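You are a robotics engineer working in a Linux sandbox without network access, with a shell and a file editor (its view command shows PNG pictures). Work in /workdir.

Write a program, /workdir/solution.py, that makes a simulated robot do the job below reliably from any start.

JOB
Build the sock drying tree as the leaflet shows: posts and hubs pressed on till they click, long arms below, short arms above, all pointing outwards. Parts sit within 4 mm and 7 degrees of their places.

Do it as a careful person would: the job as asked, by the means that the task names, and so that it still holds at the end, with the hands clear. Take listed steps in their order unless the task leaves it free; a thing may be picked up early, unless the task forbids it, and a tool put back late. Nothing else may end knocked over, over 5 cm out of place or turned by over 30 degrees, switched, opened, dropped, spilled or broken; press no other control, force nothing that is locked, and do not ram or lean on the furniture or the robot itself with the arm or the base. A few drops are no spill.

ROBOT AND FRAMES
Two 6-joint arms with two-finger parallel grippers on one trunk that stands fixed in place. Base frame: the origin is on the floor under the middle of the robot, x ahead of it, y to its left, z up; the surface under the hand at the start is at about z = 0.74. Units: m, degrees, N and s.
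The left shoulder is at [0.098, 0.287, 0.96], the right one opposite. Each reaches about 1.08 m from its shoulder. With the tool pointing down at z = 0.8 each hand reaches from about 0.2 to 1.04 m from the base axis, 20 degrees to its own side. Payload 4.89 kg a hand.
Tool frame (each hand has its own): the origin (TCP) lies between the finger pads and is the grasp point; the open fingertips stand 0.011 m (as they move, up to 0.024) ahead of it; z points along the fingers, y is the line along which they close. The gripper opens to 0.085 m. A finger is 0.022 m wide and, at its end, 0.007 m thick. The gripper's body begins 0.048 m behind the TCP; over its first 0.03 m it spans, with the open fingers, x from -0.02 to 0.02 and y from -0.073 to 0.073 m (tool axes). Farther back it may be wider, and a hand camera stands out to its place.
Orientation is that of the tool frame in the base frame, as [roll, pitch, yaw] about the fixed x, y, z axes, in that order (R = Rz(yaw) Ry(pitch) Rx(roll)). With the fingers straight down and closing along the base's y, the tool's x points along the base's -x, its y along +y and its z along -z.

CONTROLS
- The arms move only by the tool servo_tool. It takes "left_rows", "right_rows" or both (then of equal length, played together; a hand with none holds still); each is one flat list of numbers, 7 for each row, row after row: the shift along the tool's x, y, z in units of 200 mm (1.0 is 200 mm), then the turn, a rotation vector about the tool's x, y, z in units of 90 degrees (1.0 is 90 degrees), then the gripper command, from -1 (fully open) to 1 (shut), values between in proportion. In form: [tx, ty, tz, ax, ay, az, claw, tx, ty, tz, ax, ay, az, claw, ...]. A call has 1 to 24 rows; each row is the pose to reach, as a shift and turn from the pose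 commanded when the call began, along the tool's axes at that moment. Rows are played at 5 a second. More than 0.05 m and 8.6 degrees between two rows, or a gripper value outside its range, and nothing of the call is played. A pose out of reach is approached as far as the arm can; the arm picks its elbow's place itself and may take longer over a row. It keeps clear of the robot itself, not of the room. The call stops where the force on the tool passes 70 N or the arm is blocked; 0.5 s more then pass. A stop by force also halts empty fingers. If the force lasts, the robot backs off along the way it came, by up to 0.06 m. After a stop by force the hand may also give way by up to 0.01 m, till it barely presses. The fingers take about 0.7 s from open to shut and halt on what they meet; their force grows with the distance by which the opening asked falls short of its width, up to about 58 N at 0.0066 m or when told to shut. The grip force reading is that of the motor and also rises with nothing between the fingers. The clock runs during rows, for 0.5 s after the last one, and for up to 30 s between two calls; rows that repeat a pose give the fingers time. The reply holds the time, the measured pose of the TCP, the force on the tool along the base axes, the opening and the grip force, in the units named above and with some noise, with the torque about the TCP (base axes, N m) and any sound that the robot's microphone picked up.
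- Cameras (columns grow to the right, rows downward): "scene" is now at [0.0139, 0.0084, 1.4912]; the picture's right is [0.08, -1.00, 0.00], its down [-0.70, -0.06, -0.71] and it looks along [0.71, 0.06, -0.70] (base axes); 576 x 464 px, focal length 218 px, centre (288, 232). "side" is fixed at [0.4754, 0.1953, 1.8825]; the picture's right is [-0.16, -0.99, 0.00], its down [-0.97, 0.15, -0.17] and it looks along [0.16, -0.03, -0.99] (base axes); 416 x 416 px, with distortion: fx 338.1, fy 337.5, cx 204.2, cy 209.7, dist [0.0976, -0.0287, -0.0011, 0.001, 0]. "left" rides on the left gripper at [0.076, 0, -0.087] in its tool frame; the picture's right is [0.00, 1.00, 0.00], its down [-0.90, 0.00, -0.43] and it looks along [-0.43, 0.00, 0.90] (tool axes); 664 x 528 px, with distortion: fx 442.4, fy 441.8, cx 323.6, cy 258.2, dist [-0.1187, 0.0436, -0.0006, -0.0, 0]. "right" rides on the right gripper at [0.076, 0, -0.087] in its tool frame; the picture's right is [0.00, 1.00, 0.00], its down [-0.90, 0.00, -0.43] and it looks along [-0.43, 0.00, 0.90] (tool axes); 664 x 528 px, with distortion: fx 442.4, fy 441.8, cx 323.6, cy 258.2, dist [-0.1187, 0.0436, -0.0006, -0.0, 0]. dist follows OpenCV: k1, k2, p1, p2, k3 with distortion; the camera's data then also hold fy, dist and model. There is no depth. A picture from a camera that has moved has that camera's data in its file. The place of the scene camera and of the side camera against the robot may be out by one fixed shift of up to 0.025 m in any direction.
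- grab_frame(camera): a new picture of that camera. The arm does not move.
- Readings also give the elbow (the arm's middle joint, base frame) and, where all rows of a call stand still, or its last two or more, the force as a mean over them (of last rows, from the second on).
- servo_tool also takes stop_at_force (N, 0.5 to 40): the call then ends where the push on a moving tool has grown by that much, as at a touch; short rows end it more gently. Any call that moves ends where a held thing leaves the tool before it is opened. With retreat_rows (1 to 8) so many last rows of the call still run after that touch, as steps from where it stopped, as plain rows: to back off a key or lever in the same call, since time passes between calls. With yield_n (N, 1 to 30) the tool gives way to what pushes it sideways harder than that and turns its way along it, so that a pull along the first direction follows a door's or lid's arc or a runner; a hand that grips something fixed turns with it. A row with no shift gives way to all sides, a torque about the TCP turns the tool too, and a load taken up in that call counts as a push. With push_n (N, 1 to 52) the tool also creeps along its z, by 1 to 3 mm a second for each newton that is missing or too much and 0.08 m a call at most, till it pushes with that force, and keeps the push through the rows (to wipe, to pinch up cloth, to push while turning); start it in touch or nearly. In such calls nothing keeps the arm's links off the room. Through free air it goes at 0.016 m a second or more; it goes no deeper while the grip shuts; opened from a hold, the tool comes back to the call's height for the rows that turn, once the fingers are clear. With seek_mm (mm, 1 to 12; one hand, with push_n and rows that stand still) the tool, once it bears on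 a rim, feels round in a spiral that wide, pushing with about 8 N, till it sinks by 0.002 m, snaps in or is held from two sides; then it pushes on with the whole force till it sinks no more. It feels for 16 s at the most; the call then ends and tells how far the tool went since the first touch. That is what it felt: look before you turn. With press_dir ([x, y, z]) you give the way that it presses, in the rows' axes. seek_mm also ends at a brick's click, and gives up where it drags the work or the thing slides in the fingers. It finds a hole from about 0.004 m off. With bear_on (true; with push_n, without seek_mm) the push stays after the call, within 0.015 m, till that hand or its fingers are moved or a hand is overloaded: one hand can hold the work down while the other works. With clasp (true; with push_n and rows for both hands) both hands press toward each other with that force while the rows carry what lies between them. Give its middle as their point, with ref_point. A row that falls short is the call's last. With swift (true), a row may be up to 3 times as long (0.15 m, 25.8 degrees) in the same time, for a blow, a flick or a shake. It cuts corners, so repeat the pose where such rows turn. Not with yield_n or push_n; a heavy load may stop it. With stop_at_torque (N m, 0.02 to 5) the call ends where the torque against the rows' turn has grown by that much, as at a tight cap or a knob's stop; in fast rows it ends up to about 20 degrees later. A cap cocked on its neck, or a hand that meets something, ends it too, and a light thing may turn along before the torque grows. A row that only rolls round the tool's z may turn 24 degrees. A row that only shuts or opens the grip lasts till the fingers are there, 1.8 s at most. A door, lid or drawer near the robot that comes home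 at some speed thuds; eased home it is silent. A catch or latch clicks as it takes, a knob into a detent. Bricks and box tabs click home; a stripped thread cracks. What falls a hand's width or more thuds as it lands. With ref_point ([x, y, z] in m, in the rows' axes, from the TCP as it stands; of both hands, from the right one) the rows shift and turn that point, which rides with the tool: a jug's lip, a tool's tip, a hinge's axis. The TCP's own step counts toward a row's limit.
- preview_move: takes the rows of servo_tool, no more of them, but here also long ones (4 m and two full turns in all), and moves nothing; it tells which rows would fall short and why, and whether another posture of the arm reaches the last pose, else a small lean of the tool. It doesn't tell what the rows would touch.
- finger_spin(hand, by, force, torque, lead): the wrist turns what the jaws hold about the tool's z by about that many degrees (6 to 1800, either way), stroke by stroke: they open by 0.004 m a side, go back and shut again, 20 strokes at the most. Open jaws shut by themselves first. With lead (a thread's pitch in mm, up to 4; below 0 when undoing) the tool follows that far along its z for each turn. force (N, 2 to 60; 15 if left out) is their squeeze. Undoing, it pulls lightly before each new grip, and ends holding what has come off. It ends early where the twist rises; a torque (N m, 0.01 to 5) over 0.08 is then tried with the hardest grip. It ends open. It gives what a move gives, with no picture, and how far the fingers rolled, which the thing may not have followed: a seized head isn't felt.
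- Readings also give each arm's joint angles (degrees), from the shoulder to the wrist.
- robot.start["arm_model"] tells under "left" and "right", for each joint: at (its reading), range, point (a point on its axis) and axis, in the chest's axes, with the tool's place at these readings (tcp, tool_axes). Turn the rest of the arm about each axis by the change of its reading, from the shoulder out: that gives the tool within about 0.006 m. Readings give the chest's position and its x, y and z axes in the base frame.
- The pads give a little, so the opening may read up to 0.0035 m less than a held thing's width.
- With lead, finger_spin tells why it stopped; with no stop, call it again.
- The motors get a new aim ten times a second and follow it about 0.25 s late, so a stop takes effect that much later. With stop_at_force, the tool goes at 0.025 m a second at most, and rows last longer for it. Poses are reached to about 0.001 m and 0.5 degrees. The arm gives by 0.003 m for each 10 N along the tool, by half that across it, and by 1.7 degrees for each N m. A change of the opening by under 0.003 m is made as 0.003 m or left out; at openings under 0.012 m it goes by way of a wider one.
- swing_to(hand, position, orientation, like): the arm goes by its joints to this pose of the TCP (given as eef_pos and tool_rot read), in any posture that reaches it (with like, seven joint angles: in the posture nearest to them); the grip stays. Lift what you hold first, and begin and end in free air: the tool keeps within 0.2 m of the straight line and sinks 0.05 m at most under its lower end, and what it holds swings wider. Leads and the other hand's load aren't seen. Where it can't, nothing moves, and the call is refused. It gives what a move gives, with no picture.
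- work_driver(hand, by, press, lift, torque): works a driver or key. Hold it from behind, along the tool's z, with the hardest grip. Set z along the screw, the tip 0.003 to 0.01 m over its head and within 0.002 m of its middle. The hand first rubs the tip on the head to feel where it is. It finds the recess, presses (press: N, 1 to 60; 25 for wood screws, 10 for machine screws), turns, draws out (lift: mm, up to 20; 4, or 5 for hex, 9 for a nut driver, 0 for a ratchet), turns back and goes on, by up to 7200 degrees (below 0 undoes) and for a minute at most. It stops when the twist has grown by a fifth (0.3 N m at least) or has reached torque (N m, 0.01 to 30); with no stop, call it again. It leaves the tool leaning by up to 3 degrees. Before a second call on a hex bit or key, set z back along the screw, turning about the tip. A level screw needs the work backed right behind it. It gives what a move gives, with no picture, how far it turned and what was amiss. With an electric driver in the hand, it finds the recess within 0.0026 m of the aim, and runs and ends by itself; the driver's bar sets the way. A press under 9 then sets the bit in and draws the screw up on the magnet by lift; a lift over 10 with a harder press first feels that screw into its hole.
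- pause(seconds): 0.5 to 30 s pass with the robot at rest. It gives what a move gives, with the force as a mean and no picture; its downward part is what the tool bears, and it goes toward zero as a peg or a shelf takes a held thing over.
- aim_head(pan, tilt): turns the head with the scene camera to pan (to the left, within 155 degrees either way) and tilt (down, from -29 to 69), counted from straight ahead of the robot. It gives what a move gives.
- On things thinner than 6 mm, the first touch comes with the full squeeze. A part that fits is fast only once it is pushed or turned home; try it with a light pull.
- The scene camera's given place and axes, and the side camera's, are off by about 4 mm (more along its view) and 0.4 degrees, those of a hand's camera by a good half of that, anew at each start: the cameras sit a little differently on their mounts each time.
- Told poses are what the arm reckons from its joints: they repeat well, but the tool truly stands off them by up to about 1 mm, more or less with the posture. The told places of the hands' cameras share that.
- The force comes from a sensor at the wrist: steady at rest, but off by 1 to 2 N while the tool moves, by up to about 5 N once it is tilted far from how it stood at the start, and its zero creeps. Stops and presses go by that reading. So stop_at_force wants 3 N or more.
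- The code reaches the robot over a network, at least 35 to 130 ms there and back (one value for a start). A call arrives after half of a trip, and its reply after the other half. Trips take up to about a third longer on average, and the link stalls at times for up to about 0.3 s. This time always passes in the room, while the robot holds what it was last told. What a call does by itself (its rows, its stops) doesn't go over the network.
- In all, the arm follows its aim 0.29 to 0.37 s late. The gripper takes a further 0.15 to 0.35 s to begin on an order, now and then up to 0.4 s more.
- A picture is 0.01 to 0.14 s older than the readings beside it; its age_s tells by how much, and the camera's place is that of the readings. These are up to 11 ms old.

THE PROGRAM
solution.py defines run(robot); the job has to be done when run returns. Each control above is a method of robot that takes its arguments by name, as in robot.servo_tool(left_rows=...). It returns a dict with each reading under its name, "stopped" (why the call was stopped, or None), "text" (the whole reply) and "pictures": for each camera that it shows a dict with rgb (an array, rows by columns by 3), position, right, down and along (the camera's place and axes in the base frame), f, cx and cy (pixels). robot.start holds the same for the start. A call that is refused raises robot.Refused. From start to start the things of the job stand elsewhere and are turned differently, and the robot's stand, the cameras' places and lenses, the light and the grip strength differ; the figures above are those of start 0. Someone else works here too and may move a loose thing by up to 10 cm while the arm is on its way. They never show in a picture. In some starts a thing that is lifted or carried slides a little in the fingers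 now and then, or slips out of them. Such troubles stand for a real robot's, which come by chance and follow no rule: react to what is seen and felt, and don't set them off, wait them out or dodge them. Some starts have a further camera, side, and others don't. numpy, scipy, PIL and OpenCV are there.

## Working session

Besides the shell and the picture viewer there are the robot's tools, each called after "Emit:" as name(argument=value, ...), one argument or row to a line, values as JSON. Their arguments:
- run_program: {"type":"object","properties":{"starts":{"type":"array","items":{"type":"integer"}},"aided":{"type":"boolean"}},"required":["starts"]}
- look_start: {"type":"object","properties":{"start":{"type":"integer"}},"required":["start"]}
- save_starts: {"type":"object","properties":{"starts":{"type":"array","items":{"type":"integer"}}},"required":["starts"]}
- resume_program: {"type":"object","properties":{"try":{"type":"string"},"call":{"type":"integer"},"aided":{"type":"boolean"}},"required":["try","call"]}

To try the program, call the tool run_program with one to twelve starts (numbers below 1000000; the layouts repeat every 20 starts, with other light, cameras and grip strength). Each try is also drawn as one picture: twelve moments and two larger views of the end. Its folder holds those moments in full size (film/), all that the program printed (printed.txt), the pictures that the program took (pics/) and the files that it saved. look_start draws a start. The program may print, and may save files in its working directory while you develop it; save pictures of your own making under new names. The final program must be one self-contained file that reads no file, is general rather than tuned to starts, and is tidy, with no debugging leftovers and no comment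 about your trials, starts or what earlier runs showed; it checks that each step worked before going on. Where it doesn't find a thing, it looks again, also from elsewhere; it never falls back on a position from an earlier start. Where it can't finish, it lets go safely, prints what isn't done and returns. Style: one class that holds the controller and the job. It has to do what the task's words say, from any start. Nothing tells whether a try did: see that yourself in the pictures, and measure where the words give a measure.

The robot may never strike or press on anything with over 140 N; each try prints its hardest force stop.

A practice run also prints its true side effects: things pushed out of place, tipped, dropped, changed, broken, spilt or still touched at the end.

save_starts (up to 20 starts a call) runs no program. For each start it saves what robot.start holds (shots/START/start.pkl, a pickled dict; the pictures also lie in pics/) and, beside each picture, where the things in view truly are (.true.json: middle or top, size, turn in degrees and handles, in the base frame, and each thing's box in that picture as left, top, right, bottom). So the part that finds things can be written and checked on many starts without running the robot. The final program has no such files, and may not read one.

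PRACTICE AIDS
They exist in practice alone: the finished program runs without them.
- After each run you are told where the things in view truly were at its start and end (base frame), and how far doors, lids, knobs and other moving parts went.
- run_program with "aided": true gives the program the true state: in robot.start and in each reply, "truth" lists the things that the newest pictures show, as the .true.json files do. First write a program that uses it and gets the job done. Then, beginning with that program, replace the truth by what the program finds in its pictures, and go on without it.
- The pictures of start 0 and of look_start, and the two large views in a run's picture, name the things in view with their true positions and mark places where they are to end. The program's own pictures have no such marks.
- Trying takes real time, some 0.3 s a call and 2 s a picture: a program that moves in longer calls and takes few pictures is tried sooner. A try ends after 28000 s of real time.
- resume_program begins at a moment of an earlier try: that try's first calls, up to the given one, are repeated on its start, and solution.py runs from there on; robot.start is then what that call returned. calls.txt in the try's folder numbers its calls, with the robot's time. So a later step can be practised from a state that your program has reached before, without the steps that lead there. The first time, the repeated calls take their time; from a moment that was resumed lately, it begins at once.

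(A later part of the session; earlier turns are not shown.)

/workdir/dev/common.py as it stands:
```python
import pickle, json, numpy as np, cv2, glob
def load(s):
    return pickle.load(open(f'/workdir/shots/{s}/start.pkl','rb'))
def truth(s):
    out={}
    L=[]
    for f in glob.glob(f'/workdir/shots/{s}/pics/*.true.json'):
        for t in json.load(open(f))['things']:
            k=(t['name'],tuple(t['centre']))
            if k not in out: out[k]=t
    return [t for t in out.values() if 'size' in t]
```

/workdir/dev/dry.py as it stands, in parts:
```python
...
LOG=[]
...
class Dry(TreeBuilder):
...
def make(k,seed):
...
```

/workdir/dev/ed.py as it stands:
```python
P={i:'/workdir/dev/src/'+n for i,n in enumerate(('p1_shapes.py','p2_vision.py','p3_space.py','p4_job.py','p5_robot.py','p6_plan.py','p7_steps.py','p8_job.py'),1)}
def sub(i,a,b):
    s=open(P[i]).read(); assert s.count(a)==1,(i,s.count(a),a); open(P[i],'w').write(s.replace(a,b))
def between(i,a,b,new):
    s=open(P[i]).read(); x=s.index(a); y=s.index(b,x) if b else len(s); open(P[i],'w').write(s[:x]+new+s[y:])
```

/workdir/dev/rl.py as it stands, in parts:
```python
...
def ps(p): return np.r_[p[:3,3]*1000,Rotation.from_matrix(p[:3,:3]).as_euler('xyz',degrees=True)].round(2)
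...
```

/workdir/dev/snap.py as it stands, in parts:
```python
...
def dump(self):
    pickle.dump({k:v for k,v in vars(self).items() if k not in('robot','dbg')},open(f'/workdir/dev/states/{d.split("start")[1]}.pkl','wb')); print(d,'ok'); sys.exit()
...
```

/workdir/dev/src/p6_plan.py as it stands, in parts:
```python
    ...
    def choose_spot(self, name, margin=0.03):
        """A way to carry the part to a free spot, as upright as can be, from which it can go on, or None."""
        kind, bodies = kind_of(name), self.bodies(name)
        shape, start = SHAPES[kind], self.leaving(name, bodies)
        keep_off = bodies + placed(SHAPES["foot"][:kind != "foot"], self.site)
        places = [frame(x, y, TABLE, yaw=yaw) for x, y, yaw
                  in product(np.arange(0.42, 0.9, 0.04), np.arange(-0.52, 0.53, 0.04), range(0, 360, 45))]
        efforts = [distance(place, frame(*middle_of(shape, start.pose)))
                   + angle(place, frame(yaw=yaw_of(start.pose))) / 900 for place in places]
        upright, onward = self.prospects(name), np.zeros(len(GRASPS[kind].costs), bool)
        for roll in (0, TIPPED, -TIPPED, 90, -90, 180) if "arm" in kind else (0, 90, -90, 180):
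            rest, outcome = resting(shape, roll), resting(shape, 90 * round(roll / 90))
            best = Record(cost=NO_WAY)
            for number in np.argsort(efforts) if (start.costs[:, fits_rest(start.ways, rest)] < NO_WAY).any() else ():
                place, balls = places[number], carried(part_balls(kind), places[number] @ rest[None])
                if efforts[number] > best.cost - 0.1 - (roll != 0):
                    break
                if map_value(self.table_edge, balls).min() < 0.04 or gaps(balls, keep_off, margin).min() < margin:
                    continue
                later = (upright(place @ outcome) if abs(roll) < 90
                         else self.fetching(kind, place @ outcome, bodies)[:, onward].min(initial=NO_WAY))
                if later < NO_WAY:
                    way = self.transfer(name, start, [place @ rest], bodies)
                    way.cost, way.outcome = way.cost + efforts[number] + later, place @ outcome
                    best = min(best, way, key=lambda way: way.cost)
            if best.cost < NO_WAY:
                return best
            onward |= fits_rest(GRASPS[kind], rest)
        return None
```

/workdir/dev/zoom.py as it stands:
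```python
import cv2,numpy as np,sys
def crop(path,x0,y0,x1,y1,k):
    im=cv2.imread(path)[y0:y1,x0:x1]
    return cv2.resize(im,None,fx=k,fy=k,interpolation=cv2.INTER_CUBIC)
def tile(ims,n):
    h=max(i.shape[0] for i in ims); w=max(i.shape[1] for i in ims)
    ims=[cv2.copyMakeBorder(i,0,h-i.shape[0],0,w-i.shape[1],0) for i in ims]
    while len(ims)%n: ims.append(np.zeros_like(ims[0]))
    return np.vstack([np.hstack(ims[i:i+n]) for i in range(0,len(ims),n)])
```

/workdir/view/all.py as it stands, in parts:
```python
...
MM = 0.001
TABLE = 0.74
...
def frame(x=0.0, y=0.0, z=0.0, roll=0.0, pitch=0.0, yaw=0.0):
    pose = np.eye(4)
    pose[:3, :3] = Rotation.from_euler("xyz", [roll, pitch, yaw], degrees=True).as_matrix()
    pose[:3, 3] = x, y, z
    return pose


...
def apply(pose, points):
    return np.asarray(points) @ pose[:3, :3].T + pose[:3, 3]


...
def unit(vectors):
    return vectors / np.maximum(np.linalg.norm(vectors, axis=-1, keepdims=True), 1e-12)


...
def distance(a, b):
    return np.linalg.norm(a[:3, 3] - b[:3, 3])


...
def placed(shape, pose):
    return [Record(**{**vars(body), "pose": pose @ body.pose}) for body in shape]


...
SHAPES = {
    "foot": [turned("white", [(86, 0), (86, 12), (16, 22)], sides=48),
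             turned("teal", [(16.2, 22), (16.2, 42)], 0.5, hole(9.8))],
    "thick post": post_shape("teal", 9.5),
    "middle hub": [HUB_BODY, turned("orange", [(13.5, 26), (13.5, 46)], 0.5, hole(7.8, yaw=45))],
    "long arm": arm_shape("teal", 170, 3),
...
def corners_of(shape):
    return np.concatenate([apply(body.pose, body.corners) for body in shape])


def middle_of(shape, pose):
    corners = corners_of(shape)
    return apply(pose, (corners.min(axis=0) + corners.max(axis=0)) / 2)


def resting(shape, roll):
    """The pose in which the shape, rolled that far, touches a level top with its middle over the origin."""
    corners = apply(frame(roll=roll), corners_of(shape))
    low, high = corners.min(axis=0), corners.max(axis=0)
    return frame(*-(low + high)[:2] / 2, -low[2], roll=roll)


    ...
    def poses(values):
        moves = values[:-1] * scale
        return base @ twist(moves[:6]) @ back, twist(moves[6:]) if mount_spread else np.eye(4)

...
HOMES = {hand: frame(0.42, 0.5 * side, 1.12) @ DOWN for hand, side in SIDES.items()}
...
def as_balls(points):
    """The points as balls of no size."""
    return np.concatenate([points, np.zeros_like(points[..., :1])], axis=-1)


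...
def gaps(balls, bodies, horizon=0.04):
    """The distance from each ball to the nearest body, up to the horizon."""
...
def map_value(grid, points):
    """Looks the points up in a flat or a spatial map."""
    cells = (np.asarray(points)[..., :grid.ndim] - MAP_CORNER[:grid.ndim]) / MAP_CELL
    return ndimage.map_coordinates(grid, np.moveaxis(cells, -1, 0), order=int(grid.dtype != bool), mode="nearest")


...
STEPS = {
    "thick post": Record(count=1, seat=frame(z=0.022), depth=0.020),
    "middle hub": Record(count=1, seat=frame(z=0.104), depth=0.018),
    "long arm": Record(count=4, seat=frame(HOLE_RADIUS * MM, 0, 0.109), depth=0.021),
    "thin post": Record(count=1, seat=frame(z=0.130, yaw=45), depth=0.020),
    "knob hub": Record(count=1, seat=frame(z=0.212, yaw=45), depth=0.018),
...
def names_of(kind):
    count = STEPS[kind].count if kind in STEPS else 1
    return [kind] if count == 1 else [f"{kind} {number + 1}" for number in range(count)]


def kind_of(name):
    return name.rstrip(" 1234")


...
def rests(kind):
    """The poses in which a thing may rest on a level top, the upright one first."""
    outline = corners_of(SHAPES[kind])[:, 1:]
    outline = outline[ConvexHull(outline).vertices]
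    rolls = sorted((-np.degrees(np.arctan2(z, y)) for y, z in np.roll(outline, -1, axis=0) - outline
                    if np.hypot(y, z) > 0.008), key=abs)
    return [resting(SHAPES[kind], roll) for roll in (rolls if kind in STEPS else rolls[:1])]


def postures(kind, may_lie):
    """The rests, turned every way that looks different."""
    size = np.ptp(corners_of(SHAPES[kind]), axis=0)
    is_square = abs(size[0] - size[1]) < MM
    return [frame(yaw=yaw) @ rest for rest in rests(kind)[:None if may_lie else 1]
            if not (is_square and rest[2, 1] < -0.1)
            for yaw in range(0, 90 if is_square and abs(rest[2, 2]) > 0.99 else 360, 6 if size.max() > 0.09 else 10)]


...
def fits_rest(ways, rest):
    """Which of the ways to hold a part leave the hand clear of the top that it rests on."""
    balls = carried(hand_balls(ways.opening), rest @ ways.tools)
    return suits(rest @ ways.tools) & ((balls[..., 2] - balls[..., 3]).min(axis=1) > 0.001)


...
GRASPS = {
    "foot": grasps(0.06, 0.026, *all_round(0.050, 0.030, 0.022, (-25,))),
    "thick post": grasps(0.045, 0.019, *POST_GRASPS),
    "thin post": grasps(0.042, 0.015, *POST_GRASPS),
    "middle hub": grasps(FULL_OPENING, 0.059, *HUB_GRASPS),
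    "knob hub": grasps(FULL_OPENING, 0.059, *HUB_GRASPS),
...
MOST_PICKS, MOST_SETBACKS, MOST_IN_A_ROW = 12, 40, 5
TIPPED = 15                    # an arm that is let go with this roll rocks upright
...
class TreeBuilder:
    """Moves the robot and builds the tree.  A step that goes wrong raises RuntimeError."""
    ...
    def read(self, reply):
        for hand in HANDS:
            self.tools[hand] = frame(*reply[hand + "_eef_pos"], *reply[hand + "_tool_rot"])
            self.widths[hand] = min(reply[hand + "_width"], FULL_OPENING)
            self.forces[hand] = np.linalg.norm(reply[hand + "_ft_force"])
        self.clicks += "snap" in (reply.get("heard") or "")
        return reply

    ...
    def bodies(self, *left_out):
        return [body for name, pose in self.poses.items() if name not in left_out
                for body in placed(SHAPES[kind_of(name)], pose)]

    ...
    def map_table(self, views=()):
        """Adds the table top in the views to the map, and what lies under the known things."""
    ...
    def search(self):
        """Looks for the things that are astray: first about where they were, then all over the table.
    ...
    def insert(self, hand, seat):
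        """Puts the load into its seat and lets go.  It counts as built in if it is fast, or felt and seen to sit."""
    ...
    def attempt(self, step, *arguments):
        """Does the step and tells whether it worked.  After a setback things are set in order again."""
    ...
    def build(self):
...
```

```bash
cd /workdir; sed -n 178,268p runs/017_start27/dev.txt | cut -c1-125; cat dev/t8.py
```

```text
  [350] touch 0 0 short arm 4 2.4
  [351] push short arm 4 2.2
  [355] sight short arm 4 [613.7, 129.9, 955.3, -0.6, 0.7, 14.5] sc 0.93 f 0.98 v 0.84 
   seated short arm 4 [1.5, 0.1, -1.7, -0.6, 0.7, 0.0]
TROUBLE 355 no hand can move the short arm to a better spot
  [361] identify short arm 2 [543.6, 263.7, 755.7, 107.1, 0.0, -3.4] sc 0.90 f 0.83 v 1.00 
TROUBLE 361 no hand can move the short arm to a better spot
  [363] identify short arm 2 [543.2, 264.1, 755.7, 107.1, 0.0, -3.2] sc 0.90 f 0.86 v 0.73 
spot short arm 2 left 21 [511.2, 412.9, 750.0, 90.0, -0.0, -45.0] 25.42
[363 t=838.9] pick left short arm 2 21
  [368] sight short arm 2 [543.6, 263.8, 755.7, 107.1, 0.0, -3.4] sc 0.89 f 0.95 v 1.00 
  [370] sight short arm 2 [543.8, 263.5, 755.7, 107.1, 0.0, -3.3] sc 0.90 f 0.90 v 1.00 
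  [376] load short arm 2 [-0.0, 0.2, -0.1, -0.1, 0.1, -0.0] sc 0.83 f 0.84 v 0.79 
  [379 t=885.6] stopped=stopped in row 8 (left hand): the force on the tool changed by as much as was asked; the commanded po
  [382] sight short arm 2 [519.2, 421.8, 750.0, 90.0, 0.0, -45.3] sc 0.55 f 0.26 v 1.00 
TROUBLE 382 the short arm is not where it was
  [387] identify short arm 2 [507.6, 410.5, 755.7, 107.1, -0.0, -45.2] sc 0.90 f 0.91 v 1.00 
spot short arm 2 left 16 [511.2, 412.9, 750.0, 90.0, -0.0, -45.0] 3.77
[387 t=900.0] pick left short arm 2 16
  [390] sight short arm 2 [507.5, 410.7, 755.7, 107.1, 0.0, -45.1] sc 0.87 f 0.86 v 1.00 
  [392] sight short arm 2 [507.7, 410.7, 755.7, 107.1, -0.0, -45.0] sc 0.87 f 0.81 v 1.00 
  [398] load short arm 2 [0.1, 0.1, -0.1, -0.0, 0.1, -0.1] sc 0.87 f 0.78 v 0.96 
  [401 t=937.3] stopped=stopped in row 9 (left hand): the force on the tool changed by as much as was asked; the commanded po
  [404] sight short arm 2 [509.3, 410.2, 750.0, 90.0, -0.0, -45.1] sc 0.83 f 0.42 v 1.00 
TROUBLE 404 the short arm is not where it was
  [408] identify short arm 2 [508.5, 409.2, 755.7, 107.1, 0.0, -45.0] sc 0.93 f 0.86 v 1.00 
spot short arm 2 left 20 [511.2, 412.9, 750.0, 90.0, -0.0, -45.0] 3.77
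[408 t=945.5] pick left short arm 2 20
  [410] sight short arm 2 [508.2, 409.4, 755.7, 107.1, 0.0, -45.2] sc 0.90 f 0.87 v 1.00 
  [412] sight short arm 2 [508.3, 409.1, 755.7, 107.1, 0.0, -45.1] sc 0.90 f 0.80 v 1.00 
  [418] load short arm 2 [0.1, 0.3, -0.4, 0.1, -0.0, -0.1] sc 0.82 f 0.65 v 0.97 
  [421 t=978.6] stopped=stopped in row 8 (left hand): the force on the tool changed by as much as was asked; the commanded po
  [424] sight short arm 2 [509.9, 411.5, 750.0, 90.0, 0.0, -44.9] sc 0.87 f 0.56 v 1.00 
spot short arm 2 left 13 [501.1, 402.8, 742.6, 15.0, 0.0, -45.0] 2.56
[424 t=982.0] pick left short arm 2 13
  [428] sight short arm 2 [509.0, 409.9, 750.0, 90.0, 0.0, -44.9] sc 0.92 f 0.49 v 0.98 
  [430] sight short arm 2 [509.2, 409.5, 750.0, 90.0, 0.0, -45.0] sc 0.84 f 0.42 v 0.80 
TROUBLE 430 the short arm is not where it was
  [435] identify short arm 2 [508.8, 409.7, 755.7, 107.1, 0.0, -44.9] sc 0.91 f 0.88 v 1.00 
spot short arm 2 left 20 [511.2, 412.9, 750.0, 90.0, -0.0, -45.0] 3.77
[435 t=1015.0] pick left short arm 2 20
  [438] sight short arm 2 [508.5, 409.8, 755.7, 107.1, 0.0, -44.9] sc 0.89 f 0.87 v 1.00 
  [440] sight short arm 2 [508.6, 409.7, 755.7, 107.1, 0.0, -44.9] sc 0.90 f 0.85 v 1.00 
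  [446] load short arm 2 [0.1, 0.4, -0.2, -0.0, -0.1, 0.0] sc 0.80 f 0.61 v 0.97 
  [449 t=1051.1] stopped=stopped in row 7 (left hand): the force on the tool changed by as much as was asked; the commanded p
  [452] sight short arm 2 [510.2, 411.4, 750.0, 90.0, 0.0, -44.9] sc 0.87 f 0.55 v 1.00 
spot short arm 2 left 13 [501.1, 402.8, 742.6, 15.0, 0.0, -45.0] 2.56
[452 t=1054.3] pick left short arm 2 13
  [456] sight short arm 2 [509.3, 410.0, 750.0, 90.0, 0.0, -44.9] sc 0.91 f 0.50 v 0.99 
  [458] sight short arm 2 [509.3, 409.8, 750.0, 90.0, 0.0, -44.9] sc 0.86 f 0.43 v 0.80 
TROUBLE 458 the short arm is not where it was
  [463] identify short arm 2 [509.1, 409.9, 755.7, 107.1, 0.0, -45.1] sc 0.90 f 0.90 v 1.00 
spot short arm 2 left 21 [511.2, 412.9, 750.0, 90.0, -0.0, -45.0] 3.77
[463 t=1087.0] pick left short arm 2 21
  [465] sight short arm 2 [509.0, 409.2, 755.7, 107.1, 0.0, -45.1] sc 0.88 f 0.92 v 1.00 
  [467] sight short arm 2 [509.0, 409.5, 755.7, 107.1, 0.0, -44.9] sc 0.88 f 0.89 v 1.00 
  [473] load short arm 2 [-0.1, 0.2, -0.2, -0.1, -0.0, -0.0] sc 0.84 f 0.81 v 0.79 
  [476 t=1117.8] stopped=stopped in row 9 (left hand): the force on the tool changed by as much as was asked; the commanded p
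  [479] sight short arm 2 [519.1, 421.8, 750.0, 90.0, 0.0, -45.1] sc 0.54 f 0.26 v 1.00 
TROUBLE 479 the short arm is not where it was
  [484] identify short arm 2 [508.4, 410.6, 755.7, 107.1, -0.0, -45.3] sc 0.89 f 0.90 v 1.00 
spot short arm 2 left 16 [511.2, 412.9, 750.0, 90.0, -0.0, -45.0] 3.77
[484 t=1132.3] pick left short arm 2 16
  [487] sight short arm 2 [508.2, 410.7, 755.7, 107.1, 0.0, -45.2] sc 0.87 f 0.84 v 1.00 
  [489] sight short arm 2 [508.2, 410.5, 755.7, 107.1, 0.0, -45.1] sc 0.87 f 0.80 v 1.00 
  [495] load short arm 2 [-0.0, 0.1, -0.0, -0.2, 0.1, 0.1] sc 0.87 f 0.77 v 0.96 
  [498 t=1168.1] stopped=stopped in row 9 (left hand): the force on the tool changed by as much as was asked; the commanded p
  [501] sight short arm 2 [508.7, 410.5, 750.0, 90.0, 0.0, -44.8] sc 0.83 f 0.43 v 1.00 
TROUBLE 501 the short arm is not where it was
  [505] identify short arm 2 [507.3, 409.3, 755.7, 107.1, 0.0, -44.8] sc 0.93 f 0.81 v 1.00 
spot short arm 2 left 17 [511.2, 412.9, 750.0, 90.0, -0.0, -45.0] 3.77
[505 t=1176.1] pick left short arm 2 17
  [510] sight short arm 2 [508.1, 409.8, 755.7, 107.1, 0.0, -44.9] sc 0.90 f 0.87 v 1.00 
  [512] sight short arm 2 [508.0, 409.5, 755.7, 107.1, 0.0, -44.8] sc 0.89 f 0.88 v 0.82 
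  [518] load short arm 2 [-0.0, 0.1, -0.1, -0.1, 0.1, 0.1] sc 0.72 f 0.63 v 0.51 
  [521 t=1219.3] stopped=stopped in row 8 (left hand): the force on the tool changed by as much as was asked; the commanded p
  [524] sight short arm 2 [510.3, 411.9, 750.0, 90.0, 0.0, -45.4] sc 0.79 f 0.49 v 0.80 
spot short arm 2 left 13 [501.1, 402.8, 742.6, 15.0, 0.0, -45.0] 6.56
[524 t=1222.5] pick left short arm 2 13
  [526] sight short arm 2 [508.8, 409.9, 750.0, 90.0, 0.0, -45.3] sc 0.91 f 0.47 v 0.98 
  [528] sight short arm 2 [508.7, 409.7, 750.0, 90.0, 0.0, -45.4] sc 0.85 f 0.42 v 0.80 
TROUBLE 528 the short arm is not where it was
  [533] identify short arm 2 [508.4, 409.7, 755.7, 107.1, 0.0, -45.5] sc 0.90 f 0.91 v 1.00 
spot short arm 2 left 17 [511.2, 412.9, 750.0, 90.0, -0.0, -45.0] 3.77
[533 t=1244.0] pick left short arm 2 17
  [535] sight short arm 2 [508.3, 409.6, 755.7, 107.1, 0.0, -45.3] sc 0.89 f 0.89 v 1.00 
  [537] sight short arm 2 [508.3, 409.9, 755.7, 107.1, 0.0, -45.4] sc 0.89 f 0.88 v 0.82 
  [543] load short arm 2 [-0.1, 0.1, -0.4, 0.1, 0.1, -0.1] sc 0.70 f 0.58 v 0.51 
  [546 t=1278.1] stopped=stopped in row 8 (left hand): the force on the tool changed by as much as was asked; the commanded p
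  [549] sight short arm 2 [510.4, 411.2, 750.0, 90.0, 0.0, -45.0] sc 0.79 f 0.49 v 0.80 
spot short arm 2 left 13 [501.1, 402.8, 742.6, 15.0, 0.0, -45.0] 10.56
from rl import *
import sys
ims=[]
for a in sys.argv[1:]:
    d,n=a.split(':'); L=readlog(d); p=dec(L[int(n)].r)['pictures']; im=list(p.values())[0]['rgb'][:,:,::-1].copy()
    cv2.putText(im,a,(5,20),0,0.6,(0,0,255),2); ims.append(im)
cols=2 if len(ims)<=4 else 3
while len(ims)%cols: ims.append(ims[0]*0)
im=np.vstack([np.hstack(ims[i:i+cols]) for i in range(0,len(ims),cols)])
cv2.imwrite('../view/a.png',fitto(im,1400,1100))
```

```bash
cd /workdir; for d in runs/01[567]_*; do grep -h "identify .*arm\|^spot .*arm\|sight .*arm" $d/dev.txt | python3 -c "
import sys,re
out=[]
for l in sys.stdin:
    v=eval(re.search(r'(\[[-\d., ]*,[-\d., ]*\])',l)[1])
    if abs(v[3])>10 or abs(v[4])>10:
        w=l.split(); 
        s=('SPOT g'+w[5] if w[0]=='spot' else w[1][:2])+' '+(w[1] if w[0]=='spot' else w[2])[0].upper()+f' {v[3]:.0f}/{v[4]:.0f}'+(' f'+w[-3] if w[0]!='spot' else '')
        out.append(s)
if out: print('$d'[5:],' | '.join(out[:22]))
"; done
```

```text
015_start10 id S 107/0 f0.80 | SPOT g28 S 15/0 | si S 107/0 f0.78 | si S 107/0 f0.78
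015_start7 id S -107/-0 f0.89 | SPOT g14 S -15/0 | si S -107/0 f0.77 | si S -107/-0 f0.75
016_start0 id L -107/0 f0.84 | SPOT g15 L -15/0 | si L -107/0 f0.78 | si L -107/0 f0.85
016_start12 id S 107/0 f0.83 | SPOT g12 S 15/0 | si S 107/0 f0.89 | si S 107/0 f0.83 | id S 107/0 f0.92 | SPOT g12 S 15/0 | si S 107/0 f0.88 | si S 107/0 f0.83
016_start18 id L -107/0 f0.77 | SPOT g14 L -15/0 | si L -107/0 f0.75 | si L -107/0 f0.76
017_start27 id S 107/0 f0.72 | id S 107/0 f0.83 | id S 107/0 f0.86 | SPOT g21 S 90/-0 | si S 107/0 f0.95 | si S 107/0 f0.90 | si S 90/0 f0.26 | id S 107/-0 f0.91 | SPOT g16 S 90/-0 | si S 107/0 f0.86 | si S 107/-0 f0.81 | si S 90/-0 f0.42 | id S 107/0 f0.86 | SPOT g20 S 90/-0 | si S 107/0 f0.87 | si S 107/0 f0.80 | si S 90/0 f0.56 | SPOT g13 S 15/0 | si S 90/0 f0.49 | si S 90/0 f0.42 | id S 107/0 f0.88 | SPOT g20 S 90/-0
017_start32 id L 180/0 f0.92 | SPOT g21 L 90/-0 | si L 180/0 f0.96 | si L 180/0 f0.88 | si L 90/0 f0.26 | id L 107/0 f0.94 | SPOT g13 L 15/0 | si L 107/0 f0.79 | si L 107/0 f0.74
```

```bash
cd /workdir/dev; python t8.py 017_start27:370 017_start27:382 017_start27:428 017_start27:430; cat > t38.py <<'E'
from rl import *
for kind in ('short arm','long arm','thick post','middle hub','knob hub'):
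    ways=GRASPS[kind]; shape=SHAPES[kind]
    print(kind,[ps(r)[3] for r in rests(kind)])
    for roll in sorted({0,15,-15,90,*[ps(r)[3] for r in rests(kind)]}):
        print('  ',roll,np.nonzero(fits_rest(ways,resting(shape,roll)))[0])
E
python t38.py
```

```text
short arm [np.float64(0.0), np.float64(-90.0), np.float64(90.0), np.float64(-107.1), np.float64(107.1), np.float64(-180.0)]
   -180.0 [20 21 22 23 24 25 26 27 36 37 38 39 40 41 42 43]
   -107.1 [14 15 18 19 22 23 30 31 34 35 38 39]
   -90.0 [14 15 18 19 22 23 30 31 34 35 38 39]
   -15 [ 0  1  2  3  4  5  6  7  8  9 10 11 14 15 30 31]
   0 [ 0  1  2  3  4  5  6  7  8  9 10 11]
   15 [ 0  1  2  3  4  5  6  7  8  9 10 11 12 13 28 29]
   90 [12 13 16 17 20 21 28 29 32 33 36 37]
   107.1 [12 13 16 17 20 21 28 29 32 33 36 37]
long arm [np.float64(0.0), np.float64(-90.0), np.float64(90.0), np.float64(-107.1), np.float64(107.1), np.float64(-180.0)]
   -180.0 [20 21 22 23 24 25 26 27 36 37 38 39 40 41 42 43]
   -107.1 [14 15 18 19 22 23 30 31 34 35 38 39]
   -90.0 [14 15 18 19 22 23 30 31 34 35 38 39]
   -15 [ 0  1  2  3  4  5  6  7  8  9 10 11 14 15 30 31]
   0 [ 0  1  2  3  4  5  6  7  8  9 10 11]
   15 [ 0  1  2  3  4  5  6  7  8  9 10 11 12 13 28 29]
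   90 [12 13 16 17 20 21 28 29 32 33 36 37]
   107.1 [12 13 16 17 20 21 28 29 32 33 36 37]
thick post [np.float64(0.0), np.float64(90.0), np.float64(-90.0), np.float64(-180.0)]
   -180.0 []
   -90.0 [11 12 14 16 27 29 31]
   -15 [ 0  1  2  3  4  5  6  7  8 11 12 13 14 18 19 20 21 22 25 26 27 29]
   0 [ 0  1  2  3  4  5  6  7  8 11 12 13 14 15 18 19 20 21 22 25 26 27 28 29]
   15 [ 0  1  2  3  4  5  6  7  8 11 12 13 15 18 19 20 21 22 25 26 27 28]
   90 [13 15 17 25 26 28 30]
middle hub [np.float64(0.0), np.float64(-90.0), np.float64(90.0), np.float64(-128.58), np.float64(128.58), np.float64(-180.0)]
   -180.0 [ 9 10 11 17 18 19 25 26 27 33 34 35]
   -128.58 [15 17 19 32 34 35]
   -90.0 [12 13 15 17 30 32 34]
   -15 [ 0  1  2  3  4  5  6 12 13 14 20 21 22 28 30]
   0 [ 0  1  2  3  4  5  6 12 13 14 20 21 22 28 29 30]
   15 [ 0  1  2  3  4  5  6 12 14 20 21 22 28 29 30]
   90 [14 16 18 28 29 31 33]
   128.58 [16 18 19 31 33 35]
knob hub [np.float64(0.0), np.float64(-90.0), np.float64(90.0), np.float64(-126.12), np.float64(126.12), np.float64(-180.0)]
   -180.0 [ 9 10 11 17 18 19 25 26 27 33 34 35]
   -126.12 [15 17 19 32 34 35]
   -90.0 [12 13 15 17 30 32 34]
   -15 [ 0  1  2  3  4  5  6 12 13 14 20 21 22 28 30]
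   0 [ 0  1  2  3  4  5  6 12 13 14 20 21 22 28 29 30]
   15 [ 0  1  2  3  4  5  6 12 14 20 21 22 28 29 30]
   90 [14 16 18 28 29 31 33]
   126.12 [16 18 19 31 33 35]
```

View /workdir/view/a.png

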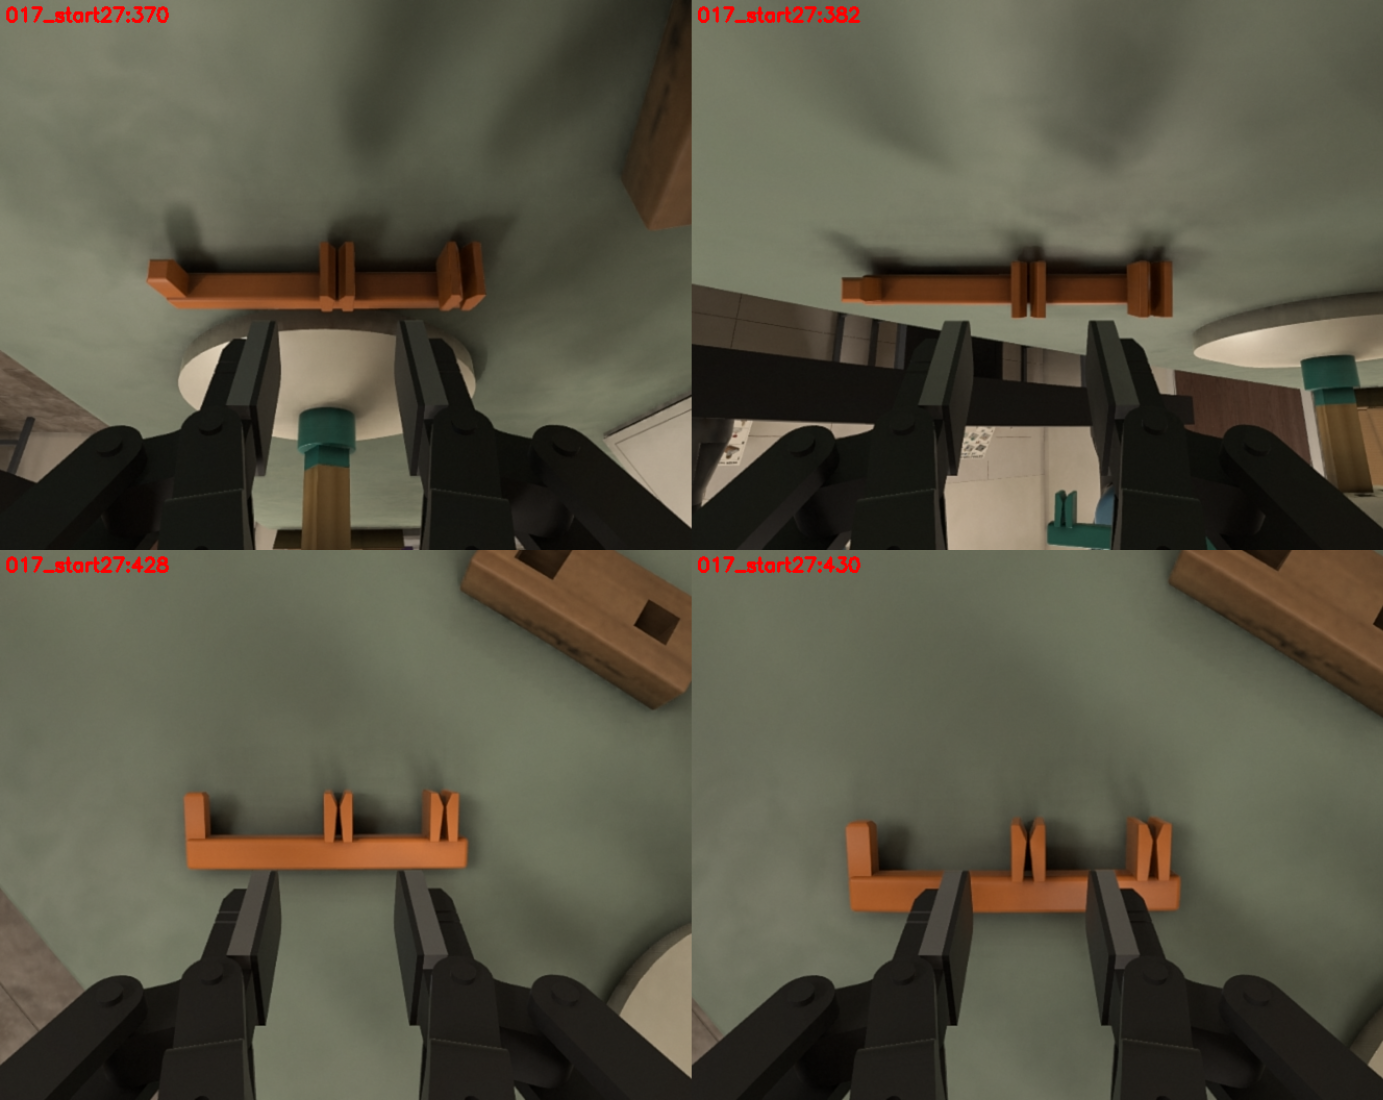

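```bash
cd /workdir/dev; python - <<'E'
from ed import *
between(4,'    outline = corners_of(SHAPES[kind])[:, 1:]','def postures','''    shape = SHAPES[kind]
    centre = np.average([body.middle for body in shape], axis=0, weights=[body.half.prod() for body in shape])[1:]
    outline = corners_of(shape)[:, 1:]
    outline = outline[ConvexHull(outline).vertices]
    sides = [end - start for start, end in zip(outline, np.roll(outline, -1, axis=0))
             if MM < (centre - start) @ unit(end - start) < np.linalg.norm(end - start) - MM]
    rolls = sorted((-np.degrees(np.arctan2(z, y)) for y, z in sides), key=abs)
    return [resting(shape, roll) for roll in (rolls if kind in STEPS else rolls[:1])]


''')
sub(6,'''        for roll in (0, TIPPED, -TIPPED, 90, -90, 180) if "arm" in kind else (0, 90, -90, 180):
            rest, outcome = resting(shape, roll), resting(shape, 90 * round(roll / 90))
            best''','''        for rank, (rest, outcome) in enumerate(landings(kind)):
            best''')
sub(6,'(roll != 0):','(rank > 0):')
sub(6,'if abs(roll) < 90\n','if outcome is rests(kind)[0]\n')
sub(4,'''def postures(kind''','''def landings(kind):
    """The poses in which a thing may be let go, each with the rest that it then takes, the upright ones first."""
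    upright, *lying = rests(kind)
    tipped = [(resting(SHAPES[kind], roll), upright) for roll in (TIPPED, -TIPPED) if "arm" in kind]
    return [(upright, upright), *tipped, *zip(lying, lying)]


def postures(kind''')
E
python - <<'E'
import sys; sys.path.insert(0,'/workdir/dev')
from rl import *
for k in SHAPES: print(k,[float(ps(r)[3]) for r in rests(k)], len(postures(k,True)))
E
```

```text
foot [0.0] 15
thick post [0.0, 90.0, -90.0, -180.0] 90
middle hub [0.0, -90.0, 90.0, -128.58, 128.58, -180.0] 90
long arm [0.0, -107.1, 107.1, -180.0] 240
thin post [0.0, 90.0, -90.0, -180.0] 90
knob hub [0.0, -90.0, 90.0, -126.12, 126.12, -180.0] 90
short arm [0.0, -107.1, 107.1, -180.0] 240
holder [0.0] 60
```

```bash
cd /workdir/dev; mkdir -p mid; cat > mids.py <<'E'
# snapshots before each line_up
from dry import *
for k in map(int,sys.argv[1:]):
    b=make(k,0); snaps=[]
    def line_up(hand,seat):
        snaps.append(pickle.dumps({a:v for a,v in vars(b).items() if a not in('robot','line_up','dbg','free_space')})); return TreeBuilder.line_up(b,hand,seat)
    b.line_up=line_up; b.build(); pickle.dump(snaps,open(f'mid/{k}.pkl','wb')); print(k,b.trace,flush=True)
E
cat > drop.py <<'E'
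from dry import *
from scipy.optimize import minimize
def dropped(b,kind,frm,rng):
    foot=b.poses['foot']; P=np.concatenate([bd.edges[::2,0] for bd in SHAPES[kind]]); R=rests(kind)
    com=np.average([bd.middle for bd in SHAPES[kind]],axis=0,weights=[bd.half.prod() for bd in SHAPES[kind]])
    while True:
        t=rng.uniform() if rng.random()<.5 else rng.uniform(.75,1)
        xy=frm[:2]*(1-t)+foot[:2,3]*t+rng.normal(0,.06,2)
        w=np.array({4:[1,3,3,1.5],6:[3,1.5,1.5,1,1,2]}[len(R)] if 'post' not in kind else [0,1,1,0],float)
        pose=frame(*xy,TABLE,yaw=rng.uniform(0,360))@R[rng.choice(len(R),p=w/w.sum())]
        def clear(p):
            q=apply(p,P); r=np.linalg.norm(q[:,:2]-foot[:2,3],axis=1)
            return q[:,2]-TABLE-np.minimum(np.clip((.087-r)*6,0,None),.012+(.086-r)/7).clip(0)
        lean=clear(pose).min()<-1e-4
        if lean:
            c=apply(pose,com); f=lambda v:frame(*c)@frame(z=v[0]*.001,roll=v[1],pitch=v[2])@frame(*-c)@pose
            r=minimize(lambda v:v[0],[25,0,0],constraints=dict(type='ineq',fun=lambda v:clear(f(v))*1000),method='SLSQP',bounds=[(-5,40),(-25,25),(-25,25)])
            pose=f(r.x)
            if clear(pose).min()<-5e-4: continue
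        balls=as_balls(apply(pose,P))
        if gaps(balls,b.bodies('foot')+placed(SHAPES['foot'][1:],foot)).min()>0.001 and map_value(b.table_edge,balls).min()>0: return pose,lean
def trial(i):
    rng=np.random.default_rng(i); k=i%20; snaps=pickle.load(open(f'mid/{k}.pkl','rb'))
    b=Dry.__new__(Dry); vars(b).update(pickle.loads(snaps[rng.integers(len(snaps))])); b.robot=Record(n=0,Refused=Refused); b.trace=''
    b.picks={name: np.zeros((2, len(GRASPS[kind].costs))) for kind in GRASPS for name in names_of(kind)}
    b.map_table(); (h,ld),=b.loads.items(); kind=kind_of(ld.name); b.loads={}; b.openings[h]=b.widths[h]=.03
    pose,lean=dropped(b,kind,b.tools[h][:3,3],rng); b.poses[ld.name]=pose
    b.aims[h]=b.tools[h]=HOMES[h]
    return b,ld.name,lean
if __name__=='__main__':
  for i in eval(sys.argv[1]):
    b,name,lean=trial(i); kind=kind_of(name); pose=b.poses[name]; LOG.clear(); t=time.time(); n=len(b.tree); b.setbacks=MOST_SETBACKS-6; err=''
    try:
        while name not in b.tree: b.attempt(b.add_part,kind)
    except RuntimeError as e: err='FAILED '+str(e)
    tr=Counter(str(a[2]) for a in LOG if a[0]=='TROUBLE')
    print(i,name,n,'lean' if lean else '',ps(pose).round(0).tolist(),f'r={distance(frame(*middle_of(SHAPES[kind],pose)),b.poses["foot"]):.2f} {time.time()-t:.0f}s',b.trace,err,dict(tr) or '',flush=True)
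E
time (python mids.py 0 1 2 3 4 5 6 7 8 9 > ../view/o1.txt 2>&1 & python mids.py 10 11 12 13 14 15 16 17 18 19 > ../view/o2.txt 2>&1; wait); cat ../view/o1.txt ../view/o2.txt | tr '\n' ';'
```

```text
0 llllLlllLlrrrrr;1 lllllrlllrrrrR;2 lllrllllrrrrr;3 lllllLlLlrlrll;4 llllllrlllrlLl;5 lrllllllllrRrRr;6 lrrlrrLlllrRrrr;7 lllllrllrrrrr;8 llrlllllrrrrr;9 llrllrrlrrrrr;10 rllllllrlrrrRl;11 rllllllllrrRlr;12 rrlllRlllllRrrRr;13 lllllrLlrllrrLrL;14 rllrlllRlrllll;15 lllllLllLllrrrLr;16 llllrLlLllrrlrr;17 lllllllllrlrrL;18 llrlllllrllrr;19 lllllllrlrRrrr;
real	3m11.325s
user	6m4.810s
sys	0m2.186s
```

```bash
cd /workdir/dev; time (timeout 560 python drop.py "range(0,200,2)" > ../view/o1.txt 2>&1 & timeout 560 python drop.py "range(1,200,2)" > ../view/o2.txt 2>&1; wait); cat ../view/o1.txt ../view/o2.txt | wc -l; cat ../view/o1.txt ../view/o2.txt | grep "FAILED\|{\|Error" | cut -c1-200
```

```text
114
4 short arm 1 9 lean [785.0, -2.0, 745.0, 89.0, -10.0, 138.0] r=0.11 2s lLl FAILED no hand can move the short arm to a better spot {'no hand can move the short arm to a better spot': 7}
10 short arm 2 10 lean [495.0, -127.0, 768.0, 118.0, -5.0, 48.0] r=0.07 2s Rl FAILED no hand can move the short arm to a better spot {'no hand can move the short arm to a better spot': 7}
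12 knob hub 8 lean [765.0, 81.0, 778.0, -108.0, -10.0, 80.0] r=0.10 2s  FAILED no hand can move the knob hub to a better spot {'no hand can move the knob hub to a better spot': 7}
28 knob hub 8 lean [595.0, -27.0, 793.0, -127.0, 7.0, -173.0] r=0.07 2s  FAILED no hand can move the knob hub to a better spot {'no hand can move the knob hub to a better spot': 7}
34 thick post 1 lean [718.0, 139.0, 765.0, -99.0, -0.0, -76.0] r=0.11 2s  FAILED no hand can move the thick post to a better spot {'no hand can move the thick post to a better spot': 7}
36 long arm 3 5 lean [674.0, 248.0, 768.0, 108.0, 0.0, -176.0] r=0.09 2s l FAILED no hand can move the long arm to a better spot {'no hand can move the long arm to a better spot': 7}
38 long arm 1 3  [598.0, 82.0, 774.0, 180.0, 0.0, 14.0] r=0.13 4s lll FAILED no hand can move the long arm to a better spot {'no hand can move the long arm to a better spot': 7}
40 thin post 7 lean [714.0, 84.0, 764.0, 93.0, 7.0, -28.0] r=0.08 2s  FAILED no hand can move the thin post to a better spot {'no hand can move the thin post to a better spot': 7}
50 short arm 2 10  [484.0, 86.0, 740.0, 0.0, 0.0, -127.0] r=0.11 2s Rl FAILED no hand can move the short arm to a better spot {'no hand can move the short arm to a better spot': 7}
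54 long arm 1 4 lean [619.0, 6.0, 767.0, -102.0, -1.0, -20.0] r=0.07 2s lRl FAILED no hand can move the long arm to a better spot {'no hand can move the long arm to a better spot': 7}
56 long arm 3 5 lean [625.0, 120.0, 780.0, 117.0, 5.0, 86.0] r=0.07 2s l FAILED no hand can move the long arm to a better spot {'no hand can move the long arm to a better spot': 7}
58 thin post 7 lean [602.0, 20.0, 755.0, 83.0, -4.0, 51.0] r=0.08 2s  FAILED no hand can move the thin post to a better spot {'no hand can move the thin post to a better spot': 7}
60 long arm 1 3 lean [609.0, 187.0, 774.0, 103.0, 7.0, 7.0] r=0.10 2s llL FAILED no hand can move the long arm to a better spot {'no hand can move the long arm to a better spot': 7}
62 long arm 3 6 lean [621.0, -72.0, 776.0, 118.0, 1.0, -26.0] r=0.06 2s  FAILED no hand can move the long arm to a better spot {'no hand can move the long arm to a better spot': 7}
64 thin post 7  [779.0, 245.0, 748.0, -90.0, -0.0, 30.0] r=0.14 2s  FAILED no hand can move the thin post to a better spot {'no hand can move the thin post to a better spot': 7}
74 long arm 2 3 lean [790.0, 35.0, 768.0, -4.0, 7.0, -171.0] r=0.06 3s llRl FAILED no hand can move the long arm to a better spot {'no hand can move the long arm to a better spot': 7}
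76 thin post 7 lean [686.0, 251.0, 754.0, -82.0, 4.0, 112.0] r=0.08 1s  FAILED no hand can move the thin post to a better spot {'no hand can move the thin post to a better spot': 7}
88 thin post 7 lean [653.0, 26.0, 771.0, 97.0, 5.0, 44.0] r=0.05 2s  FAILED no hand can move the thin post to a better spot {'no hand can move the thin post to a better spot': 7}
90 knob hub 8 lean [594.0, -111.0, 781.0, -106.0, -16.0, 42.0] r=0.08 2s  FAILED no hand can move the knob hub to a better spot {'no hand can move the knob hub to a better spot': 7}
92 long arm 1 6 lean [597.0, -12.0, 780.0, 104.0, 5.0, 72.0] r=0.05 2s  FAILED no hand can move the long arm to a better spot {'no hand can move the long arm to a better spot': 7}
94 thick post 1 lean [799.0, 92.0, 766.0, -87.0, 8.0, 95.0] r=0.05 2s  FAILED no hand can move the thick post to a better spot {'no hand can move the thick post to a better spot': 7}
3 short arm 3 10 lean [673.0, 7.0, 769.0, 103.0, 1.0, 156.0] r=0.08 2s ll FAILED no hand can move the short arm to a better spot {'no hand can move the short arm to a better spot': 7}
7 short arm 4 12 lean [510.0, 124.0, 757.0, 8.0, 1.0, -45.0] r=0.07 2s  FAILED no hand can move the short arm to a better spot {'no hand can move the short arm to a better spot': 7}
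13 short arm 3 11 lean [648.0, 195.0, 769.0, 103.0, -1.0, -19.0] r=0.07 2s  FAILED no hand can move the short arm to a better spot {'no hand can move the short arm to a better spot': 7}
15 short arm 2 12 lean [549.0, 16.0, 761.0, 113.0, -8.0, 52.0] r=0.09 2s  FAILED no hand can move the short arm to a better spot {'no hand can move the short arm to a better spot': 7}
17 short arm 2 9 lean [787.0, 50.0, 759.0, -8.0, 1.0, -141.0] r=0.06 2s rrL FAILED no hand can move the short arm to a better spot {'no hand can move the short arm to a better spot': 7}
31 thin post 7  [657.0, 200.0, 748.0, 90.0, 0.0, 14.0] r=0.16 1s  FAILED no hand can move the thin post to a better spot {'no hand can move the thin post to a better spot': 7}
33 short arm 3 11 lean [720.0, -56.0, 745.0, 89.0, -10.0, 132.0] r=0.10 2s L FAILED no hand can move the short arm to a better spot {'no hand can move the short arm to a better spot': 7}
41 knob hub 8  [562.0, -27.0, 770.0, -90.0, 0.0, -50.0] r=0.12 2s  FAILED no hand can move the knob hub to a better spot {'no hand can move the knob hub to a better spot': 7}
43 thin post 7  [828.0, 186.0, 748.0, -90.0, 0.0, 81.0] r=0.14 2s  FAILED no hand can move the thin post to a better spot {'no hand can move the thin post to a better spot': 7}
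45 short arm 4 12 lean [708.0, 68.0, 774.0, 105.0, 4.0, -80.0] r=0.07 64s RRRRRRR FAILED the right hand has no free route {'the right hand has no free route': 7}
51 long arm 3 5 lean [708.0, 84.0, 758.0, 90.0, 3.0, 77.0] r=0.16 48s lLLLLLLL FAILED the left hand has no free route {'the left hand has no free route': 7}
59 short arm 2 10 lean [729.0, -215.0, 742.0, 33.0, -7.0, 50.0] r=0.11 3s rr FAILED no hand can move the short arm to a better spot {'no hand can move the short arm to a better spot': 7}
63 long arm 2 6 lean [579.0, 94.0, 780.0, -114.0, 7.0, 61.0] r=0.08 2s  FAILED no hand can move the long arm to a better spot {'no hand can move the long arm to a better spot': 7}
67 short arm 2 10 lean [600.0, 44.0, 772.0, -111.0, 4.0, 155.0] r=0.09 2s rr FAILED no hand can move the short arm to a better spot {'no hand can move the short arm to a better spot': 7}
71 short arm 2 12 lean [674.0, -28.0, 772.0, -111.0, 8.0, 135.0] r=0.09 2s  FAILED no hand can move the short arm to a better spot {'no hand can move the short arm to a better spot': 7}
87 knob hub 8 lean [539.0, 47.0, 747.0, 11.0, -8.0, 1.0] r=0.10 2s  FAILED no hand can move the knob hub to a better spot {'no hand can move the knob hub to a better spot': 7}
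89 short arm 3 11 lean [559.0, -99.0, 784.0, -175.0, -6.0, -19.0] r=0.06 2s r FAILED no hand can move the short arm to a better spot {'no hand can move the short arm to a better spot': 7}
93 short arm 4 12 lean [662.0, 60.0, 798.0, -174.0, 5.0, 20.0] r=0.05 2s  FAILED no hand can move the short arm to a better spot {'no hand can move the short arm to a better spot': 7}
101 long arm 3 4 lean [583.0, 157.0, 799.0, 174.0, 6.0, -28.0] r=0.05 2s ll FAILED no hand can move the long arm to a better spot {'no hand can move the long arm to a better spot': 7}
109 thin post 7 lean [545.0, -24.0, 747.0, 78.0, 5.0, 69.0] r=0.10 2s  FAILED no hand can move the thin post to a better spot {'no hand can move the thin post to a better spot': 7}
113 long arm 3 4 lean [791.0, 57.0, 771.0, -102.0, 1.0, 112.0] r=0.07 2s ll FAILED no hand can move the long arm to a better spot {'no hand can move the long arm to a better spot': 7}
115 knob hub 8 lean [715.0, 73.0, 788.0, -114.0, 2.0, 42.0] r=0.08 2s  FAILED no hand can move the knob hub to a better spot {'no hand can move the knob hub to a better spot': 7}
127 thin post 7 lean [627.0, 196.0, 763.0, -91.0, -8.0, -149.0] r=0.07 2s  FAILED no hand can move the thin post to a better spot {'no hand can move the thin post to a better spot': 7}
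129 thin post 7 lean [605.0, -54.0, 764.0, -91.0, -8.0, -75.0] r=0.06 1s  FAILED no hand can move the thin post to a better spot {'no hand can move the thin post to a better spot': 7}
131 long arm 4 6  [583.0, 143.0, 774.0, 180.0, 0.0, -5.0] r=0.15 2s  FAILED no hand can move the long arm to a better spot {'no hand can move the long arm to a better spot': 7}
real	9m20.015s
user	18m23.488s
sys	0m2.863s
```

```bash
cd /workdir/dev; cat > t39.py <<'E'
from rl import *
for d in sorted(glob.glob('/workdir/runs/01[4-7]_*')):
    d=d.split('/')[-1]; lines=open(f'/workdir/runs/{d}/dev.txt').read().split('\n'); foot=None; L=None
    for i,l in enumerate(lines):
        m=re.match(r'\s*\[(\d+)\] (sight|calibrate) foot (\[[^\]]*\])',l)
        if m: foot=np.array(eval(m[3]))
        m=re.match(r'\[(\d+) t=(\S+)\] pick (\w+) (.*) (\d+)$',l)
        if m: pk=m
        m=re.match(r'TROUBLE (\d+) .*(left the tool|slid far|not seen between|slipped)',l)
        if m:
            if L is None:
                L=[]
                with open(f'/workdir/runs/{d}/log.pkl','rb') as f:
                    while True:
                        try: n,name,kw,r=pickle.load(f); r.pop('pictures',None); L.append(r)
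                        except EOFError: break
            n=int(m[1]); h=pk[3]; r=L[n] if h+'_eef_pos' in L[n] else L[n-1]; p=np.array(r[h+'_eef_pos'])*1000
            g=next(k for k in range(int(pk[1]),n+1) if L[k].get(h+'_grip_force',0)>30 and L[k][h+'_width']<.07 and k>int(pk[1])+3)
            p0=np.array(L[g][h+'_eef_pos'])*1000
            nx=next((x for x in lines[i+1:i+6] if 'identify' in x),'')
            mm=re.search(r'(\[[-\d., ]*,[-\d., ]*\])',nx); v=np.array(eval(mm[1])) if mm else None
            print(d,n,m[2][:8],pk[4],'g',pk[5],f'dt={r["time"]-L[g]["time"]:.0f} from pick {np.linalg.norm((p-p0)[:2]):.0f} to foot {np.linalg.norm((p-foot[:3])[:2]):.0f} z={p[2]:.0f}', '' if v is None else f'-> r={np.linalg.norm(v[:2]-foot[:2]):.0f} roll {v[3]:.0f} {v[4]:.0f} z{v[2]:.0f}')
E
python t39.py 2>&1 | grep -v "016_start16"
```

```text
014_start5 341 left the short arm 2 g 0 dt=3 from pick 1 to foot 280 z=985 -> r=249 roll 107 0 z756
014_start5 533 slid far short arm 2 g 12 dt=6 from pick 30 to foot 358 z=828 
014_start6 364 slid far short arm 4 g 0 dt=6 from pick 453 to foot 53 z=1029 
014_start7 132 not seen long arm 4 g 0 dt=13 from pick 421 to foot 55 z=924 
014_start7 173 slid far long arm 3 g 0 dt=34 from pick 398 to foot 204 z=837 
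015_start10 497 left the short arm 4 g 0 dt=24 from pick 28 to foot 495 z=1116 -> r=1 roll 0 0 z740
015_start12 84 slid far short arm 2 g 0 dt=7 from pick 240 to foot 517 z=835 
015_start12 385 slid far short arm 3 g 0 dt=16 from pick 281 to foot 94 z=1030 
015_start7 109 left the middle hub g 0 dt=2 from pick 0 to foot 178 z=828 -> r=175 roll 0 0 z740
015_start7 325 left the short arm 1 g 0 dt=6 from pick 313 to foot 245 z=1066 -> r=398 roll -107 -0 z756
015_start7 344 slid far short arm 4 g 0 dt=13 from pick 463 to foot 94 z=1031 -> r=332 roll 0 0 z740
015_start9 265 slid far short arm 1 g 0 dt=14 from pick 354 to foot 94 z=1031 
016_start0 185 left the long arm 1 g 0 dt=4 from pick 1 to foot 339 z=959 -> r=211 roll -107 0 z756
016_start0 227 slid far long arm 4 g 0 dt=9 from pick 372 to foot 76 z=923 
016_start0 377 left the short arm 4 g 0 dt=1 from pick 0 to foot 522 z=835 -> r=499 roll 0 0 z740
016_start12 138 left the thick post g 0 dt=5 from pick 202 to foot 250 z=887 -> r=281 roll 0 0 z740
016_start12 370 left the short arm 3 g 0 dt=6 from pick 61 to foot 227 z=1035 -> r=126 roll 107 0 z756
016_start12 410 left the short arm 3 g 12 dt=1 from pick 0 to foot 186 z=835 -> r=97 roll 107 0 z756
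016_start12 458 slid far short arm 3 g 0 dt=16 from pick 275 to foot 76 z=1032 
016_start17 295 slid far short arm 2 g 0 dt=8 from pick 387 to foot 76 z=1030 -> r=277 roll 0 0 z740
016_start18 131 left the long arm 4 g 0 dt=6 from pick 8 to foot 531 z=958 -> r=513 roll -107 0 z756
016_start18 258 left the thin post g 0 dt=5 from pick 105 to foot 205 z=929 -> r=223 roll 90 -9 z747
017_start24 170 slid far long arm 3 g 0 dt=7 from pick 219 to foot 74 z=922 -> r=302 roll 0 0 z740
017_start27 297 slid far short arm 2 g 0 dt=9 from pick 399 to foot 76 z=1030 -> r=147 roll 107 0 z756
017_start27 301 left the short arm 2 g 0 dt=28 from pick 569 to foot 257 z=1071 -> r=147 roll 107 0 z756
017_start31 172 not seen long arm 2 g 0 dt=8 from pick 315 to foot 54 z=912 
017_start32 49 left the middle hub g 4 dt=3 from pick 63 to foot 217 z=830 -> r=214 roll 0 0 z740
017_start32 87 left the short arm 2 g 0 dt=2 from pick 0 to foot 281 z=835 -> r=307 roll 0 0 z740
017_start32 229 left the long arm 4 g 0 dt=4 from pick 97 to foot 386 z=958 -> r=416 roll 180 0 z774
017_start32 277 slid far long arm 3 g 0 dt=10 from pick 546 to foot 76 z=923 -> r=200 roll 0 0 z740
```

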